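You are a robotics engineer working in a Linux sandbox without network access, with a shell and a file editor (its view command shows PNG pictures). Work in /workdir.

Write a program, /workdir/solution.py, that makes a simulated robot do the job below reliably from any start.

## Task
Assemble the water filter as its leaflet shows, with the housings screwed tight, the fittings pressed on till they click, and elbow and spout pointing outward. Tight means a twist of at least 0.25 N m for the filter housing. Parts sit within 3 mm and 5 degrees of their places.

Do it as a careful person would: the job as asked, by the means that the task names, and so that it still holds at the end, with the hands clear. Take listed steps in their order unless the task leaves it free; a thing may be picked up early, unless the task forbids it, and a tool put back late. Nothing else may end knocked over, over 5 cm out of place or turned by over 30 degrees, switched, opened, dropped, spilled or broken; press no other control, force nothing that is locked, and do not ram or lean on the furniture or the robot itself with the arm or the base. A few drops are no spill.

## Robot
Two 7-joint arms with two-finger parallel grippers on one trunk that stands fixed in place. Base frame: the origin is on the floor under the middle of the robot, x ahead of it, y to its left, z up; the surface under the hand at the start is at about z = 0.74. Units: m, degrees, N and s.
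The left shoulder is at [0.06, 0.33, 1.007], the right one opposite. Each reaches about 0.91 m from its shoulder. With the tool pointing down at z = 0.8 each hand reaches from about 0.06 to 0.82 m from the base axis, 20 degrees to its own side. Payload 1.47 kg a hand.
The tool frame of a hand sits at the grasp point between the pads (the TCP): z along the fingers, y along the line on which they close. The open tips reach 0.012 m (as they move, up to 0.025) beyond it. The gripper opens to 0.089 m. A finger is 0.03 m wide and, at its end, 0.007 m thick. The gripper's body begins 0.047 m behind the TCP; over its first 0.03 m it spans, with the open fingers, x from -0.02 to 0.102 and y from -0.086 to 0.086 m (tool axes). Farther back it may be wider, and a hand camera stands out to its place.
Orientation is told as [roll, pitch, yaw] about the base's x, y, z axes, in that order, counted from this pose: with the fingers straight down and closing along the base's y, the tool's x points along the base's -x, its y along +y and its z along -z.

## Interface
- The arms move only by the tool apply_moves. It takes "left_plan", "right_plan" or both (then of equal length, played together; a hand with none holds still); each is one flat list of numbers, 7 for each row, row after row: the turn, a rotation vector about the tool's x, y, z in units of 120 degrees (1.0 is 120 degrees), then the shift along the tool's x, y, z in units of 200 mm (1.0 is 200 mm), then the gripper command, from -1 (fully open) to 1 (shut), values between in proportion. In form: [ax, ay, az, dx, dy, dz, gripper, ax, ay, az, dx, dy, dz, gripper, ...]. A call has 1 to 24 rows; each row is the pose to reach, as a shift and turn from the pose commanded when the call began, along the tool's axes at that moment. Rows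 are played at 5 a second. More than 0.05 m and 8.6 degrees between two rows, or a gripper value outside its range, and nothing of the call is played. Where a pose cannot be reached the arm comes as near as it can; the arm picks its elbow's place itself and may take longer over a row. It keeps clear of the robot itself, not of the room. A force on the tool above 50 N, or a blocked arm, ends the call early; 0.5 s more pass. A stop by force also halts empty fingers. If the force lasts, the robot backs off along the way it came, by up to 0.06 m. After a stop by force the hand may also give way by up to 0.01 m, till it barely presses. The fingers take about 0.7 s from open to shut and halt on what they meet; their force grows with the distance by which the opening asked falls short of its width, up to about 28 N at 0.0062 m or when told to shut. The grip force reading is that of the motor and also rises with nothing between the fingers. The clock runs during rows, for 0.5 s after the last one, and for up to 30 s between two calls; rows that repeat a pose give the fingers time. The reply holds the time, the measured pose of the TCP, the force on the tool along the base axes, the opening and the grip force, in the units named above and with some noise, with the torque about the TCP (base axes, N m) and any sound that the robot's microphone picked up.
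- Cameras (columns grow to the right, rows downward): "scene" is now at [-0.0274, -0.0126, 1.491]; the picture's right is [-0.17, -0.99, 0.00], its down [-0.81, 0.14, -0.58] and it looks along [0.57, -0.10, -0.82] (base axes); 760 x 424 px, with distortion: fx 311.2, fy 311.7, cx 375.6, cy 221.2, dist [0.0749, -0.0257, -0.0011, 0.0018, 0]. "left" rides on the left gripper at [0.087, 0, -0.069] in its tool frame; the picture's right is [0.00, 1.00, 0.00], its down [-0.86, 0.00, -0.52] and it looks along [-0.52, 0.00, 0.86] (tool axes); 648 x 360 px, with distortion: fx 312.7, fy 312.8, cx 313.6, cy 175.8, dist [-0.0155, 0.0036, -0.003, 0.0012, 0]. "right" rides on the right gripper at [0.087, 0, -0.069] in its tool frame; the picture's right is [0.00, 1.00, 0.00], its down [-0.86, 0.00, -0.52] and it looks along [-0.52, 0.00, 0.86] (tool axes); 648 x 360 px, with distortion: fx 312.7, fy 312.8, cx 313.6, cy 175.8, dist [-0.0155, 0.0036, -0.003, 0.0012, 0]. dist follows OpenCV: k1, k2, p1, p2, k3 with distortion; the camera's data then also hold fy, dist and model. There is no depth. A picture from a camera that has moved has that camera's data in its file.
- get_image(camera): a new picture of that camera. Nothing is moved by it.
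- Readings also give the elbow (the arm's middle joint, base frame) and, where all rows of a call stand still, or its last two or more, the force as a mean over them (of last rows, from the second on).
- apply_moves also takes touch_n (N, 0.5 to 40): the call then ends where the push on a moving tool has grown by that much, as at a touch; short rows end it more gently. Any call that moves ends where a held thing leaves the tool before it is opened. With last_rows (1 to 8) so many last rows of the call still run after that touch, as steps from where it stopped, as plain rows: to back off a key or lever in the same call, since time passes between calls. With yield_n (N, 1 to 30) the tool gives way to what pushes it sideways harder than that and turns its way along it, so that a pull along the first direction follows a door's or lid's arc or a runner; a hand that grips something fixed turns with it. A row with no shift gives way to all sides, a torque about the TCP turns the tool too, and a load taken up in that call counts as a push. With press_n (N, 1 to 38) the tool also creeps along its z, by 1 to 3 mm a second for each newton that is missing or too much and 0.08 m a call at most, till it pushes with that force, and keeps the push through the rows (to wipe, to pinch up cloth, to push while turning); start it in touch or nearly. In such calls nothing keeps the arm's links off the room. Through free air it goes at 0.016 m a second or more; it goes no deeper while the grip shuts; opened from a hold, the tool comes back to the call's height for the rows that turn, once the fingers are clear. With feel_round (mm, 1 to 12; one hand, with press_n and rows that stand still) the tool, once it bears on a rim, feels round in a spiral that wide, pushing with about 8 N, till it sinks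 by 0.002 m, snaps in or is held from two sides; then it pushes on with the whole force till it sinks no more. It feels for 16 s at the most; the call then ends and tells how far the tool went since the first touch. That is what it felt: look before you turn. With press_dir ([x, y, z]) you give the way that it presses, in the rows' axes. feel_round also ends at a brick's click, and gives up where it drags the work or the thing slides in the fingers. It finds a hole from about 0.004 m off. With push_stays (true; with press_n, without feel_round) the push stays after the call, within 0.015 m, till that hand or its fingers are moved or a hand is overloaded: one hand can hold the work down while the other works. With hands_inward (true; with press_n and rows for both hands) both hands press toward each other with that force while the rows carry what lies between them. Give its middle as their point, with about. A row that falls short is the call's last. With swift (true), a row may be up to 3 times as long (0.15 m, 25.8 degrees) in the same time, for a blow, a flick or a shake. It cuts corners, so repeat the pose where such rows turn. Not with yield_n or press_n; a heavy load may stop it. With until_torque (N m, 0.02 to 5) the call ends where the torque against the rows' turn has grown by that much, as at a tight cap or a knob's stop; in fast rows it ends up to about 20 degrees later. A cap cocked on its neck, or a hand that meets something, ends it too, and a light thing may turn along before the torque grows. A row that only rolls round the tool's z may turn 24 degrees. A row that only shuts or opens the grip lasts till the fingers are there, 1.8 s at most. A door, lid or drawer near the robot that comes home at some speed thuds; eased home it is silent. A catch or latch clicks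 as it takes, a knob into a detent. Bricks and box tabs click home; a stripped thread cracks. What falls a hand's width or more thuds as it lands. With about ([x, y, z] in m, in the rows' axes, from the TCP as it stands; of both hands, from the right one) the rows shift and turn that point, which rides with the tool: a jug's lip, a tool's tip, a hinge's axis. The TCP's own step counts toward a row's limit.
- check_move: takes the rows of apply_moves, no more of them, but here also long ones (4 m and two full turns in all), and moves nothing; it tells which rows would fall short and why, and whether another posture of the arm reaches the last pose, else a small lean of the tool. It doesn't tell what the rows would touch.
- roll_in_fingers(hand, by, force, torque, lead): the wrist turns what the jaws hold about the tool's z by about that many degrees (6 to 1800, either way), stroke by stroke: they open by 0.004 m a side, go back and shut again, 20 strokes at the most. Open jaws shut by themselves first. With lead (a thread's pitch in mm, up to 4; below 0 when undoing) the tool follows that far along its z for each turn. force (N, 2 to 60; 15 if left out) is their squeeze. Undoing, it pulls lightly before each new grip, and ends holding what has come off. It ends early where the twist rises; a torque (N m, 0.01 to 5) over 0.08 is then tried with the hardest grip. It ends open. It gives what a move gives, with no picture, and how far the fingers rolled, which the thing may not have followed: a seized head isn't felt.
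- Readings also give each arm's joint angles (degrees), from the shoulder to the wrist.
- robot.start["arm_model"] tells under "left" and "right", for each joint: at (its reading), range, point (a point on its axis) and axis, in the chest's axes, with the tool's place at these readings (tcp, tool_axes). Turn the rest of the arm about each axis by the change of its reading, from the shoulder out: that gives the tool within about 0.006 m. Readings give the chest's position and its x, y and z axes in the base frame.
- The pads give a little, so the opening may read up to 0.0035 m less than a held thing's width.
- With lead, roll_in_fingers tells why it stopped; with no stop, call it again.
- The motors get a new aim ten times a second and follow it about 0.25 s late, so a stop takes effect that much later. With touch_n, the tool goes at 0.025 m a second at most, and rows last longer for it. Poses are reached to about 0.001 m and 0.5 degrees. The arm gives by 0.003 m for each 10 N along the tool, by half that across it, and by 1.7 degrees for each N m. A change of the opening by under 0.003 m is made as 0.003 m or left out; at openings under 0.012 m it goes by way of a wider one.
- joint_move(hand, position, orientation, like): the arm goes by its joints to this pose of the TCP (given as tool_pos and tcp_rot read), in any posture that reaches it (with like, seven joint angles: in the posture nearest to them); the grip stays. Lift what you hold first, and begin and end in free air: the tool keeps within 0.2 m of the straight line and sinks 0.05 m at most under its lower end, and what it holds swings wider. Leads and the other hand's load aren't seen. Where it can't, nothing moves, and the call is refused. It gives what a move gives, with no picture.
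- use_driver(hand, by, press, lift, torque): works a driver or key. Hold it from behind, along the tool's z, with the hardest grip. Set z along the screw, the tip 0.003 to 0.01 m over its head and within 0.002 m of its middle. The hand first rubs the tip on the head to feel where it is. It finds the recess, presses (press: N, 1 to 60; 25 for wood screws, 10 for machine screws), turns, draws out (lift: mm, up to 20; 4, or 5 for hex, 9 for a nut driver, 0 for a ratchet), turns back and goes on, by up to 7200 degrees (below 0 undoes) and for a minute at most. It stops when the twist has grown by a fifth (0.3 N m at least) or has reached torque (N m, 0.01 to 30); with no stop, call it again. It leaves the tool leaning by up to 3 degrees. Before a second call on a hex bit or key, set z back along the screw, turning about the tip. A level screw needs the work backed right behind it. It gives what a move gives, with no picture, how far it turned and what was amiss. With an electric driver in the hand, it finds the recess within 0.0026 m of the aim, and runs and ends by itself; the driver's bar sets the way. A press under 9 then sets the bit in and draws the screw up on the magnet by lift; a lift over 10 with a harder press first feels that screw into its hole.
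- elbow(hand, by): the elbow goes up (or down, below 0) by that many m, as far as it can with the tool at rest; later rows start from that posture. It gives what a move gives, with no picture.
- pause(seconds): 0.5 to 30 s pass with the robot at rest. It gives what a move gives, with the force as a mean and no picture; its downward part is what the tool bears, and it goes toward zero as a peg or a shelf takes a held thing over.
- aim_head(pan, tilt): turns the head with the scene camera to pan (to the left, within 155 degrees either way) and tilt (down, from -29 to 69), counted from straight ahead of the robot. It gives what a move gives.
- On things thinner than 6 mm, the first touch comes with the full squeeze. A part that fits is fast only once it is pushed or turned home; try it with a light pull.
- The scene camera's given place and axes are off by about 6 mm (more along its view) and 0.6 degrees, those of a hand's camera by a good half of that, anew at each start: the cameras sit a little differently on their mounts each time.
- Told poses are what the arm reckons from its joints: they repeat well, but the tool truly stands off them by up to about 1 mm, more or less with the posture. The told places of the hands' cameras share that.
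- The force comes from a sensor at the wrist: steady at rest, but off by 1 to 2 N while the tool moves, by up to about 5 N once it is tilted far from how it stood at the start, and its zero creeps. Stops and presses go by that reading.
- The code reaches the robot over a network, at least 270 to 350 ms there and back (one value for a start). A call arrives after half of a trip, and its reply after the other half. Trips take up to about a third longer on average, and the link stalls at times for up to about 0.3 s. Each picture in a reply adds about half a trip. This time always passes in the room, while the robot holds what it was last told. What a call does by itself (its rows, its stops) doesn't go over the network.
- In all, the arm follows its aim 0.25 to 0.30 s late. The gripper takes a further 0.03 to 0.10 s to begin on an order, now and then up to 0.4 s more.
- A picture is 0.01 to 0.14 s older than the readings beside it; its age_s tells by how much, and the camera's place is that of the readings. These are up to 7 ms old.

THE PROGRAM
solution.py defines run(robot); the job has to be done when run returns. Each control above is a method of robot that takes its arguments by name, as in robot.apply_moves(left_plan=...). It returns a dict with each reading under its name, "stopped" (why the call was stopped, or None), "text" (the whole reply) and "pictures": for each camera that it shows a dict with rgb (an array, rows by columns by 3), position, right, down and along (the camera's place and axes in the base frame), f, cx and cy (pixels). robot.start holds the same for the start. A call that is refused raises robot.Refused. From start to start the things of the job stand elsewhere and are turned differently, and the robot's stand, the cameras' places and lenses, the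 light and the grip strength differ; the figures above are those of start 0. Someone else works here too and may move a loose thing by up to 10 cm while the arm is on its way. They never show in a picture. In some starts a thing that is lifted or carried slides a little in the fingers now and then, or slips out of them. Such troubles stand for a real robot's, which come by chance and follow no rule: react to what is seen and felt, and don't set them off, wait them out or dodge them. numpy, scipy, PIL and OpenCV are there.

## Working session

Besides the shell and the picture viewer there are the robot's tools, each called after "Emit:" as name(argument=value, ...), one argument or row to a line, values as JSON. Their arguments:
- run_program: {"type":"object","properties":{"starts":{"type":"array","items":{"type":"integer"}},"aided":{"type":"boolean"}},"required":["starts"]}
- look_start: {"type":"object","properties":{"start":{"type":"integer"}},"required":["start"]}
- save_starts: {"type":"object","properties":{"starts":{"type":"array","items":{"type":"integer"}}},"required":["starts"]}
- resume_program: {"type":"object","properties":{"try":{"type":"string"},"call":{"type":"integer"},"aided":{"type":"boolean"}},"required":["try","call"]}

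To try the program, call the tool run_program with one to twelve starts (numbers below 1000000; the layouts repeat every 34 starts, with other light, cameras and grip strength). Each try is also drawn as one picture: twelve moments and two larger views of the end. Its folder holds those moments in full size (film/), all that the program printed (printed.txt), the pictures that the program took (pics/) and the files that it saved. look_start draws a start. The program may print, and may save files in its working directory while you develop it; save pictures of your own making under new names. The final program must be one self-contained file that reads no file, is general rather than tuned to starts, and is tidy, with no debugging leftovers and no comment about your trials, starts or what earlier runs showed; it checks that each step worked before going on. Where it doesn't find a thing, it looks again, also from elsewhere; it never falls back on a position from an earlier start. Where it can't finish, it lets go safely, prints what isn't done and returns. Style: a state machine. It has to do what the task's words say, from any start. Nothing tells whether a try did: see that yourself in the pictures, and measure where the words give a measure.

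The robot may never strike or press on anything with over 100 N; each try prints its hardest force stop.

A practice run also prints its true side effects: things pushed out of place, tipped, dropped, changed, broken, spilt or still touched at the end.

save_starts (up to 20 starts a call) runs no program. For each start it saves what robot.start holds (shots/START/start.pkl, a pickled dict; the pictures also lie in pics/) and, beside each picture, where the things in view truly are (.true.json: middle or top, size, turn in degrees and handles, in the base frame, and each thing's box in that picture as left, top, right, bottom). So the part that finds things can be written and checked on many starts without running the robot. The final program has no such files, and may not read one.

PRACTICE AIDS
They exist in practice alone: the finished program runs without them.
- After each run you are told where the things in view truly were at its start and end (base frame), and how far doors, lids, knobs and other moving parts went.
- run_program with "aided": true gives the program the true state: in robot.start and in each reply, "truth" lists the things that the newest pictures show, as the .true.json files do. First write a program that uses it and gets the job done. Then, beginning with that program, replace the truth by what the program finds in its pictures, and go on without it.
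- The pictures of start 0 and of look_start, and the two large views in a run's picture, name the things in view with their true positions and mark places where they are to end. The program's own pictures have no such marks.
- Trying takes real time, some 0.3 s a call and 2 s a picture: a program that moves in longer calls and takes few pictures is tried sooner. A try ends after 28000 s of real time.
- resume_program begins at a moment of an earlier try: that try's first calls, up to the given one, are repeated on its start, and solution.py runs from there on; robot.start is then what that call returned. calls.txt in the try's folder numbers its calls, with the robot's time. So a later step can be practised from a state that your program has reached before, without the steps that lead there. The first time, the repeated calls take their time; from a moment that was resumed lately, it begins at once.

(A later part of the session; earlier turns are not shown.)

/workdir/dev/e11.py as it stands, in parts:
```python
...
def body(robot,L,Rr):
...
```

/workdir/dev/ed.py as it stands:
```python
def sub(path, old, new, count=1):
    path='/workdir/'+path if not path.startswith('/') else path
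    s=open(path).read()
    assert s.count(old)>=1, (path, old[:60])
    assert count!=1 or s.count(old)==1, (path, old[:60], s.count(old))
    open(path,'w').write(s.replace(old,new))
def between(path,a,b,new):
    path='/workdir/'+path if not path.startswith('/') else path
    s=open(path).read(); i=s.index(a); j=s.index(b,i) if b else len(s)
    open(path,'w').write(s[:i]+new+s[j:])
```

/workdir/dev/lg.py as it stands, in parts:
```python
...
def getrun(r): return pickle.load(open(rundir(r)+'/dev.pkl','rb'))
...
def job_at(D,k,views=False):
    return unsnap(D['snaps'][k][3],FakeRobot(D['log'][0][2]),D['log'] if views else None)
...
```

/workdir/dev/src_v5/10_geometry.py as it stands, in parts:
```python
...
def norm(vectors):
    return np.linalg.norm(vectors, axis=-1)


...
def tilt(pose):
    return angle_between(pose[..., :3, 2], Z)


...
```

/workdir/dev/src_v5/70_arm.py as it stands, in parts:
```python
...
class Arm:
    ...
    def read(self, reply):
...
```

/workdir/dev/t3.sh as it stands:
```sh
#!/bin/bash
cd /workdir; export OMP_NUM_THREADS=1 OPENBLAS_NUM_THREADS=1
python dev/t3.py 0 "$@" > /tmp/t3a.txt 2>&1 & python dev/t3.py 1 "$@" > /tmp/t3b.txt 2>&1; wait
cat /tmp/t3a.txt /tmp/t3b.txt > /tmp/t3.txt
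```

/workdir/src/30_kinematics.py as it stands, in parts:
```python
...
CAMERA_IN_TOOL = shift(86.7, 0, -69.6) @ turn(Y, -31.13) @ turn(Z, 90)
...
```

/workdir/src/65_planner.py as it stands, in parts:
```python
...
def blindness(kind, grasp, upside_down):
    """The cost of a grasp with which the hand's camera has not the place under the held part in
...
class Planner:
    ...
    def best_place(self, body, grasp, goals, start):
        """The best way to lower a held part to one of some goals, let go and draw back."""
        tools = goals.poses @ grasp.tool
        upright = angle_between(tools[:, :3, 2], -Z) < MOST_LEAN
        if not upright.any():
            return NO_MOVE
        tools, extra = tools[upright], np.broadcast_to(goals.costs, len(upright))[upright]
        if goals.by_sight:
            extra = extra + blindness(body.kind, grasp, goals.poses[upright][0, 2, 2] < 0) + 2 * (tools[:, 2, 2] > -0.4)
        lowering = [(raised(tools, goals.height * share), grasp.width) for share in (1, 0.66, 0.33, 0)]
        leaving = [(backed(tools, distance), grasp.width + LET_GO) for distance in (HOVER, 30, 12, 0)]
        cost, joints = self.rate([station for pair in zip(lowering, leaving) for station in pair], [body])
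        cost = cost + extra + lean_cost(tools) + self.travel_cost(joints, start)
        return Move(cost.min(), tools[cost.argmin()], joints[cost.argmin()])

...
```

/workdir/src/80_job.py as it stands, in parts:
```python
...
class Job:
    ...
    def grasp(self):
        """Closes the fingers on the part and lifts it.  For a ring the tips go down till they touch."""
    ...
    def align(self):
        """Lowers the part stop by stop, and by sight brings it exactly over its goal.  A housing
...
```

```bash
cd /workdir && pkill -f t3.py; cat /tmp/t3a.txt /tmp/t3b.txt | sed 's/ +*\( \|$\)/ /g' | cut -c1-520
```

```text
34 ring:r3.2/0/0 ring:l3.5/0/0 ring:l3.7/0/0 resi:r1.1/14/14 carb:l0.9/0/0 + sedi:l0.8/0/0 + plug:l1.9/0/0 plug:l2.2/0/0 + plug:l4.4/25/14 ++ hous:r5.8/58/30[1.1/0/180](4s) ++ hous:r4.1/58/30[1.1/0/180] room20 >>hous:r6.6/19/74^0(5s) + hous:r1.0/0/0[1.1/0/180] ++ knob:r3.9/14/14 gaug:r2.3/15/14 ++ >>elbo:r8.8/44/45^0(8s) + elbo:r2.4/14/14 spou:r3.4/14/14(9s) 47s
36 ring:l5.2/15/16 + ring:l3.1/0/0 + ring:l2.9/0/0 resi:l2.0/30/30 carb:l1.0/14/14 + sedi:l1.1/14/14 + plug:l4.8/29/30 plug:l4.2/0/0 plug:l2.0/0/0 hous:r6.6/44/45[6.1/23/60](4s) + >>hous:r6.0/14/74^0(6s) hous:l1.3/14/14[1.5/0/180] + >>hous:r2.4/2/0^89(9s) +++ hous:r4.2/59/30[1.1/0/180] knob:r3.1/14/14 + gaug:r1.8/15/14 + >>elbo:r9.3/26/30^89(11s) +++ >>elbo:r7.8/59/30^0(7s) ++ elbo:r3.9/0/0 + spou:r2.4/29/30 52s
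38 ring:l3.3/0/0 ring:l3.9/7/7 + ring:l3.2/0/0 >>carb:l3.6/13/59^0(8s) + carb:l1.1/14/14 resi:l1.3/14/14 + sedi:l0.7/0/0 + plug:l4.3/0/0 plug:l4.1/15/14 + plug:l3.5/38/0 hous:r1.3/14/14[1.9/0/180] + hous:r4.7/58/30[1.1/0/180] + hous:r5.4/29/59[1.1/0/180] knob:r2.0/0/0 + gaug:r1.5/0/0 + >>elbo:r7.4/13/15^89(8s) >>elbo:l7.1/59/30^0(5s) elbo:l1.9/14/14 spou:r1.2/0/0 35s
40 ring:l3.2/0/0 ring:l3.9/7/7 ring:l3.2/0/0 carb:l1.2/15/14 resi:l1.1/15/14 sedi:l0.8/0/0 + plug:l4.2/0/0 + plug:l5.1/5/45 plug:r6.6/14/14 + hous:r7.2/27/59[1.6/0/180](7s) ++ >>hous:r8.1/20/74^0(9s) + hous:r1.3/14/14[1.1/0/180] ++ >>hous:r2.8/15/15^89(12s) + hous:r4.4/59/30[1.1/0/180] + knob:r2.6/0/0 ++ gaug:r1.4/0/0 + >>elbo:r8.4/18/59^0(5s) elbo:l2.1/14/14 spou:r1.2/0/0 48s
42 ring:l3.2/0/0 ring:l3.3/0/0 ring:l3.2/0/0 carb:l1.2/14/14 + resi:l1.3/14/14 + sedi:l0.8/0/0 + plug:l1.9/0/0 + plug:l4.3/10/30 + plug:l2.0/0/0 hous:r1.3/14/15[1.1/0/180] + hous:r7.0/25/59[1.1/0/180](5s) +++ >>hous:r7.8/21/74^0(5s) + hous:l1.0/0/0[1.1/0/180] ++ knob:r1.9/0/0 ++ gaug:r1.5/0/0 >>elbo:r6.4/4/0^89(19s) >>elbo:r7.6/30/59^0(6s) + elbo:l2.7/14/14 spou:r1.2/0/0 46s
44 ring:r3.2/0/0 ring:l3.3/0/0 ring:l3.4/0/0 sedi:l0.8/0/0 carb:l0.9/0/0 resi:l0.9/0/0 + plug:l2.7/0/0 plug:l4.1/24/14 plug:l2.1/0/0 >>hous:r5.4/32/59^0(7s) + hous:r1.0/0/0[1.1/0/180] ++ hous:r5.9/59/30[1.1/0/180] + hous:r6.3/33/59[1.1/0/180] ++ gaug:r1.5/0/0 ++ knob:r1.8/0/0 ++ >>elbo:r6.9/9/14^89(14s) + >>elbo:r7.3/59/30^0(5s) ++ elbo:l3.2/14/14 spou:r0.9/0/0 46s
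46 + ring:r3.8/7/7 ring:l3.3/0/0 + ring:l3.2/0/0 + resi:l1.4/15/14 + carb:l1.1/14/14 sedi:l0.8/0/0 plug:r4.5/15/14 plug:l2.9/0/0 plug:l2.1/0/0 ++ >>hous:r6.9/19/74^0(13s) + hous:r2.4/30/30[5.1/24/90](6s) ++ >>hous:r9.2/19/74^0(10s) + hous:r1.3/14/14[1.1/0/180] >>hous:r1.4/5/0^89(7s) ++ hous:r4.2/59/30[1.1/0/180] + knob:r2.0/0/0 gaug:r1.7/0/0 >>elbo:l10.2/31/59^0(7s) ++ elbo:r3.2/14/14 spou:r2.4/14/14 58s
still missing ['leaflet']
48 ring:l3.2/0/0 ring:l3.2/0/0 ring:l3.1/0/0 sedi:l0.8/0/0 carb:l0.9/0/0 resi:l0.9/0/0 + plug:l2.0/0/0 + plug:l4.5/9/30 plug:r6.3/14/14 + hous:l5.3/29/59[1.1/0/180] + hous:r6.0/28/59[1.1/0/180] + hous:r7.7/33/59[1.1/0/180](4s) + gaug:l1.8/14/14 ++ knob:l1.8/0/0 + >>elbo:r5.8/6/0^89(14s) + >>elbo:r6.8/59/30^0(7s) ++ elbo:l2.5/14/14 room20 spou:r0.9/0/0 47s
50 + ring:r3.8/7/7 ring:l3.4/0/0 + ring:l4.1/7/7 carb:r1.2/14/14 sedi:l1.1/14/14 + >>resi:l6.0/14/74^180(13s) resi:r0.9/0/0 plug:l4.1/15/14 plug:l4.0/14/14 + plug:l4.6/22/30 ++ hous:r4.3/60/30[3.6/11/90] ++ hous:r4.6/56/30[3.0/0/180](5s) + hous:l6.0/29/59[1.1/0/180](7s) knob:r1.8/0/0 + gaug:r1.5/0/0 + >>elbo:r13.1/30/59^0(6s) elbo:l2.2/14/14 spou:r1.2/0/0 48s
52 ring:l3.5/0/0 ring:l3.6/0/0 + ring:l3.6/0/0 carb:r1.1/14/14 sedi:l0.8/0/0 + resi:l0.7/0/0 + plug:l2.1/0/0 + plug:l2.1/0/0 plug:l2.6/0/0 hous:r1.0/0/0[1.1/0/180] + hous:r7.5/47/45[1.1/0/180](15s) + hous:r5.5/28/59[1.1/0/180] ++ knob:r2.6/14/14 ++ gaug:r1.6/14/14 >>elbo:r3.7/4/0^89(17s) + >>elbo:l7.1/59/30^0(8s) + elbo:l1.9/14/14 spou:r1.1/0/0 58s
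54 + ring:l3.2/0/0 ring:l3.8/7/7 ring:l3.1/0/0 carb:l0.9/0/0 ++ sedi:l1.1/15/14 + resi:l7.3/46/45(6s) + plug:l2.1/0/0 + plug:l4.0/14/14 + plug:l2.1/0/0 >>hous:r9.7/21/74^0(8s) + hous:l1.3/14/14[1.1/0/180] + hous:r5.3/55/30[1.1/0/180] ++ hous:r6.6/32/59[1.1/0/180] ++ gaug:r6.4/15/14(4s) + knob:l5.3/30/30(9s) >>elbo:r15.1/25/30^89(12s) +++ >>elbo:r7.7/59/30^0(8s) elbo:r4.3/30/30 + spou:r8.8/29/30(18s) 83s
35 ring:l3.2/0/0 ring:l3.3/0/0 ring:l3.9/8/7 + resi:l1.1/15/14 + carb:r1.5/0/0 sedi:l1.2/14/14 + plug:l2.1/0/0 plug:l2.1/0/0 + plug:l3.9/14/14 ++ >>hous:r5.3/28/59^0(7s) + hous:l1.0/0/0[1.1/0/180] >>hous:r2.2/6/0^89(12s) + hous:r4.2/59/30[1.1/0/180] + >>hous:r7.5/30/0^89(11s) hous:r8.0/14/74[1.1/0/180] ++ knob:r2.2/0/0 ++ gaug:r1.7/0/0 ++ >>elbo:r3.7/7/15^89(16s) ++ >>elbo:r7.0/59/30^0(6s) +++ elbo:r2.0/14/14 + spou:r2.2/29/30(8s) 77s
37 ring:l3.6/0/0 ring:l3.7/0/0 + ring:l3.6/0/0 sedi:l0.8/0/0 carb:l0.9/0/0 resi:l1.4/15/14 + plug:l2.1/0/0 plug:l4.3/26/14 plug:l2.0/0/0 hous:r5.6/26/59[1.1/0/180] ++ >>hous:r9.2/32/74^0(12s) + hous:r1.2/0/0[1.1/0/180] room20 >>hous:r14.4/47/59^0(8s) + hous:r1.2/0/0[1.1/0/180] ++ gaug:r3.7/30/30 + knob:l1.8/0/0 ++ >>elbo:r11.5/29/59^0(6s) + elbo:l1.9/14/14 spou:r0.9/0/0 46s
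39 ring:r3.1/0/0 + ring:r3.1/0/0 + ring:r3.1/0/0 sedi:l0.9/0/0 carb:l1.3/14/14 resi:r0.9/0/0 plug:l2.1/0/0 + plug:r2.3/0/0 plug:l4.9/30/30 + hous:r6.1/28/59[1.1/0/180] + hous:r1.0/0/0[1.1/0/180] + hous:r7.4/35/59[1.1/0/180] ++ gaug:r1.8/0/0 ++ knob:r2.9/14/14 +++ >>elbo:r7.8/29/59^0(6s) ++ elbo:r2.0/14/14 spou:r1.3/0/0 24s
41 ring:r3.2/0/0 ring:l3.3/0/0 + ring:l3.3/0/0 sedi:l0.9/0/0 carb:l0.7/0/0 + resi:l1.1/14/14 + plug:l3.5/0/0 plug:l2.3/0/0 + plug:l2.3/2/0 hous:r1.1/0/0[1.1/0/180] ++ hous:r5.9/30/59[1.1/0/180](5s) ++ >>hous:r6.0/21/74^0(5s) + hous:r1.1/0/0[1.1/0/180] ++ gaug:r1.8/0/0 ++ knob:r2.2/0/0 room20 >>elbo:r5.8/6/0^89(13s) + >>elbo:l7.1/30/59^0(5s) elbo:l2.4/14/14 spou:r0.9/0/0 41s
43 ring:l3.3/0/0 + ring:l4.0/7/7 + ring:l3.2/0/0 carb:l0.9/0/0 ++ resi:l4.4/45/45 + sedi:l0.8/0/0 + plug:l2.4/0/0 plug:r2.1/0/0 plug:l2.1/0/0 >>hous:r6.2/12/74^0(6s) + hous:l1.3/14/14[1.1/0/180] + >>hous:r8.1/41/45^0(6s) + hous:r1.3/14/14[1.1/0/180] ++ >>hous:r6.6/16/74^0 + hous:l1.1/0/0[1.1/0/180] knob:r2.4/0/0 + gaug:r1.9/0/0 + >>elbo:r5.6/4/0^89(16s) + >>elbo:r7.3/59/30^0(6s) elbo:l2.3/14/14 spou:r1.2/0/0 49s
45 ring:r2.3/0/0 ring:r3.2/0/0 ring:l3.8/7/7 sedi:l0.8/0/0 carb:r1.1/14/14 resi:l5.1/0/60 plug:r2.2/0/0 plug:l2.3/0/0 plug:l3.9/14/14 hous:r1.3/14/15[1.1/0/180] + hous:r6.2/32/59[1.1/0/180](6s) + hous:r7.7/35/59[1.1/0/180] + gaug:r1.7/15/14 +++ knob:r3.6/14/14 ++ >>elbo:r5.6/4/0^89(13s) + >>elbo:r8.7/59/30^0(5s) ++ elbo:r1.7/14/14 room20 spou:r1.0/0/0 46s
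47 ring:l3.3/0/0 ring:l3.2/0/0 ring:l3.1/0/0 sedi:l0.8/0/0 carb:l0.9/0/0 + resi:l1.1/15/14 + plug:l3.1/0/0 plug:l2.0/0/0 plug:l6.0/10/45 ++ hous:r6.9/32/59[1.1/0/180](7s) + hous:r7.8/25/59[1.1/0/180](5s) room20 >>hous:r6.6/32/59^0(5s) ++ hous:r1.1/0/0[1.1/0/180] +++ gaug:r1.6/0/0 ++ knob:r2.5/0/0 ++ >>elbo:l5.2/18/14^89(12s) + >>elbo:r7.7/59/30^0(6s) elbo:r2.0/14/14 ++ spou:r1.1/14/14 52s
49 ring:r3.1/0/0 ring:r3.1/0/0 ring:l3.9/8/7 + sedi:l0.8/0/0 carb:r0.8/0/0 ++ resi:r0.9/0/0 + plug:r3.9/14/14 plug:l3.4/39/0 + plug:l3.9/14/14 room20 hous:r7.1/60/30[1.1/0/180] hous:r7.0/29/59[1.1/0/180](8s) + >>hous:r5.1/19/74^0(4s) + hous:r1.2/0/0[1.1/0/180] ++ gaug:r1.6/0/0 + knob:r2.7/15/14 room20 >>elbo:r9.3/27/59^0(11s) ++ elbo:r3.4/14/14 spou:r1.5/0/0 45s
51 ring:l3.2/0/0 ring:l3.1/0/0 ring:l3.1/0/0 + resi:l5.1/45/45 + carb:l0.9/0/0 + sedi:l0.9/0/0 + plug:l3.8/14/14 plug:l2.0/0/0 plug:l5.3/4/45 hous:r5.4/29/59[2.5/0/180](4s) + hous:r6.4/28/59[1.1/0/180] ++ >>hous:r4.3/29/30^89(11s) room20 hous:l5.2/59/30[1.1/0/180] knob:r1.8/0/0 gaug:r1.4/0/0 + >>elbo:r6.6/5/0^89(22s) >>elbo:r7.7/30/59^0(11s) + elbo:r2.8/14/14 spou:r1.8/14/14 72s
53 ring:l3.4/0/0 + ring:l4.0/7/7 + ring:l3.2/0/0 carb:l1.2/15/14 ++ resi:l1.6/15/14 + sedi:l0.7/0/0 + plug:l4.3/24/14 plug:r3.5/0/0 plug:l2.1/0/0 >>hous:r11.3/12/74^0(17s) + hous:l1.3/14/14[2.5/0/180] + >>hous:r8.3/20/74^0(11s) + hous:r1.3/14/14[1.3/0/180] + >>hous:r12.0/32/15^89(20s) hous:l5.2/30/59[1.1/0/180] knob:r2.0/0/0 + gaug:r1.6/14/14 ++ >>elbo:r8.5/30/59^0(6s) + elbo:l2.0/14/14 spou:r1.2/0/0 72s
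55 ring:l3.3/0/0 ring:l3.4/0/0 + ring:l3.3/0/0 carb:l0.9/0/0 + resi:l4.2/45/45 + sedi:l0.8/0/0 + plug:l1.9/0/0 + plug:l3.2/0/0 + plug:l2.1/0/0 + hous:l5.6/28/59[1.1/0/180](6s) ++ >>hous:r5.0/13/74^0(8s) + hous:r1.2/0/0[1.1/0/180] ++ >>hous:r7.8/19/74^0(4s) + hous:l1.1/0/0[1.1/0/180] knob:r2.8/15/14 + gaug:r1.6/0/0 room20 >>elbo:r9.0/29/59^0(6s) + elbo:l2.0/14/14 spou:r1.2/0/0 42s
```

```bash
cd /workdir && cat > /tmp/a.py <<'EOF'
exec(open('/workdir/dev/lg.py').read())
import re,sys
out=[]
for f in sorted(glob.glob('/workdir/runs/02[1-9]_start*/trace.txt'))[int(sys.argv[1])::2]:
    r=f.split('/')[-2]
    try: D=getrun(r)
    except Exception: continue
    txt=open(f).read()
    for k,s in enumerate(D['snaps'][:-1]):
        if s[0]!='align': continue
        try: job=job_at(D,k)
        except Exception as e: break
        t=job.task
        if t.body.kind!='housing' or not t.step: continue
        g=t.plan.grasp.tool; cam=(g@CAMERA_IN_TOOL)[:3,3]; lean=180-tilt(g); up=g[2,0]>0
        seg=re.search(r'snap %d align.*?(snap \d+ (release|recover)[^\n]*)'%k,txt,re.S)
        if not seg: continue
        seg=seg[0]
        res='MISHAP '+re.search("While in[^\n]*",seg)[0][9:60] if 'While in' in seg else 'feel' if 'feel_round' in seg else 'direct'
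        errs=re.findall(r'held sup.*truth-est \[([^\]]*)\]',seg); be=re.findall(r'base sup.*truth-est \[([^\]]*)\]',seg)
        rel=(np.array(errs[-1].split(),float)-np.array(be[-1].split(),float)) if errs and be else np.full(3,np.nan)
        print('%s%02.0f z%03.0f'%('+' if up else '-',5*round(lean/5),g[2,3]),'blind',blindness('housing',t.plan.grasp,False),'notinview' if 'not in view' in seg else '', 'rel %.1f'%norm(rel[:2]),res,r,flush=True)
    del D
EOF
export OMP_NUM_THREADS=1 OPENBLAS_NUM_THREADS=1; python /tmp/a.py 0 > /tmp/o0 2>&1 & python /tmp/a.py 1 > /tmp/o1 2>&1; wait; cat /tmp/o0 /tmp/o1 | grep -v start104 | sort | cut -c1-110 | grep -v "^.00\|^.15"; cat /tmp/o0 /tmp/o1 | grep -v start104 | grep "^.00\|^.15" | awk '{print $1,$7}' | sort | uniq -c
```

```text
+45 z049 blind 5  rel 0.6 direct 023_start71
+45 z112 blind 5  rel 3.2 feel 023_start79
+45 z126 blind 5  rel 2.8 feel 023_start78
+60 z029 blind 5  rel 33.8 MISHAP 'align': the housing has shifted in the fingers 023_start69
+60 z075 blind 5  rel 1.0 MISHAP 'insert': the housing stops -7 mm over its place 023_start75
+60 z075 blind 5  rel 1.6 feel 023_start72
+60 z081 blind 5  rel 0.7 MISHAP 'insert': the housing stops -6 mm over its place 023_start75
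+60 z101 blind 5  rel 0.6 direct 023_start78
+60 z111 blind 5  rel 1.0 feel 023_start74
+60 z111 blind 5  rel 1.1 feel 023_start68
+60 z111 blind 5  rel 1.2 direct 023_start69
+60 z111 blind 5 notinview rel 1.1 direct 023_start72
+60 z113 blind 5 notinview rel 1.4 direct 023_start69
+60 z113 blind 5 notinview rel nan direct 023_start73
+75 z025 blind 0  rel 0.7 direct 025_start103
+75 z025 blind 0  rel 1.6 feel 023_start69
+75 z040 blind 0  rel 2.8 feel 023_start77
+75 z041 blind 0  rel 0.2 feel 023_start75
+75 z042 blind 0  rel 0.7 direct 023_start77
+75 z057 blind 0  rel 1.1 feel 025_start81
+75 z057 blind 0  rel 1.2 direct 025_start103
+75 z057 blind 0  rel 1.3 MISHAP 'align': the housing has shifted in the fingers 025_start80
+75 z057 blind 0  rel 1.7 direct 023_start68
+75 z057 blind 0  rel 2.3 direct 023_start76
+75 z057 blind 0 notinview rel 0.6 direct 023_start77
+75 z057 blind 0 notinview rel 1.0 feel 025_start83
+75 z057 blind 0 notinview rel 2.2 direct 025_start83
+75 z058 blind 0  rel 1.1 feel 025_start87
+75 z072 blind 3  rel 0.3 direct 025_start80
+75 z073 blind 0  rel 0.7 direct 025_start82
-30 z107 blind 0  rel 3.0 feel 023_start76
-30 z115 blind 0  rel 0.6 direct 025_start87
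-30 z115 blind 0  rel 1.2 feel 023_start70
-30 z115 blind 0  rel 1.4 direct 023_start68
-30 z115 blind 0  rel 2.0 direct 025_start84
-30 z115 blind 0  rel 2.2 feel 025_start84
-30 z115 blind 0  rel 2.6 feel 025_start84
-30 z118 blind 0  rel 0.6 direct 025_start88
-45 z032 blind 0  rel 2.6 feel 025_start81
-45 z049 blind 0  rel 0.9 feel 023_start78
-45 z049 blind 0  rel 1.5 feel 025_start83
-45 z065 blind 0  rel 4.8 direct 025_start82
-45 z113 blind 3  rel 4.2 feel 025_start108
-45 z113 blind 3 notinview rel 6.1 feel 023_start70
-45 z118 blind 3 notinview rel 4.4 feel 025_start113
-60 z033 blind 0  rel 1.5 feel 025_start113
-60 z046 blind 0  rel 5.0 feel 023_start79
-60 z048 blind 0  rel 3.1 direct 025_start88
-60 z062 blind 0  rel 0.7 MISHAP 'align': the housing met something over its seat 023_start78
-60 z062 blind 0  rel 1.0 direct 025_start82
-60 z070 blind 0  rel 3.3 feel 023_start70
-60 z108 blind 3 notinview rel 0.4 feel 025_start83
-60 z108 blind 3 notinview rel nan feel 025_start105
-60 z111 blind 3 notinview rel 3.2 feel 025_start80
-60 z113 blind 3 notinview rel 4.8 feel 025_start81
-65 z058 blind 0  rel 0.3 MISHAP 'align': the housing met something over its seat 023_start78
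-75 z058 blind 0  rel 0.7 MISHAP 'insert': the arm was blocked (forearm on something 023_start73
-75 z058 blind 0  rel 1.3 feel 023_start73
-75 z109 blind 3 notinview rel 3.5 direct 023_start74
-75 z109 blind 3 notinview rel nan MISHAP 'align': the housing met something over its seat 025_start108
-80 z112 blind 3 notinview rel nan MISHAP 'align': the housing met something over its seat 025_start108
      7 +15 direct
      1 +15 feel
      5 -00 direct
      4 -00 feel
      2 -15 feel
```

```bash
cd /workdir && python - <<'EOF'
exec(open('/workdir/dev/ed.py').read())
sub('src/65_planner.py',' + 2 * (tools[:, 2, 2] > -0.4)','')
EOF
dev/build.sh && python -c "import ast;ast.parse(open('/workdir/solution.py').read())"; (timeout 3000 dev/t3.sh 56 57 58 59 60 61 62 63 64 65 66 67 68 69 > /dev/null 2>&1 &) ; sleep 1
```

```text
2657 solution.py
```

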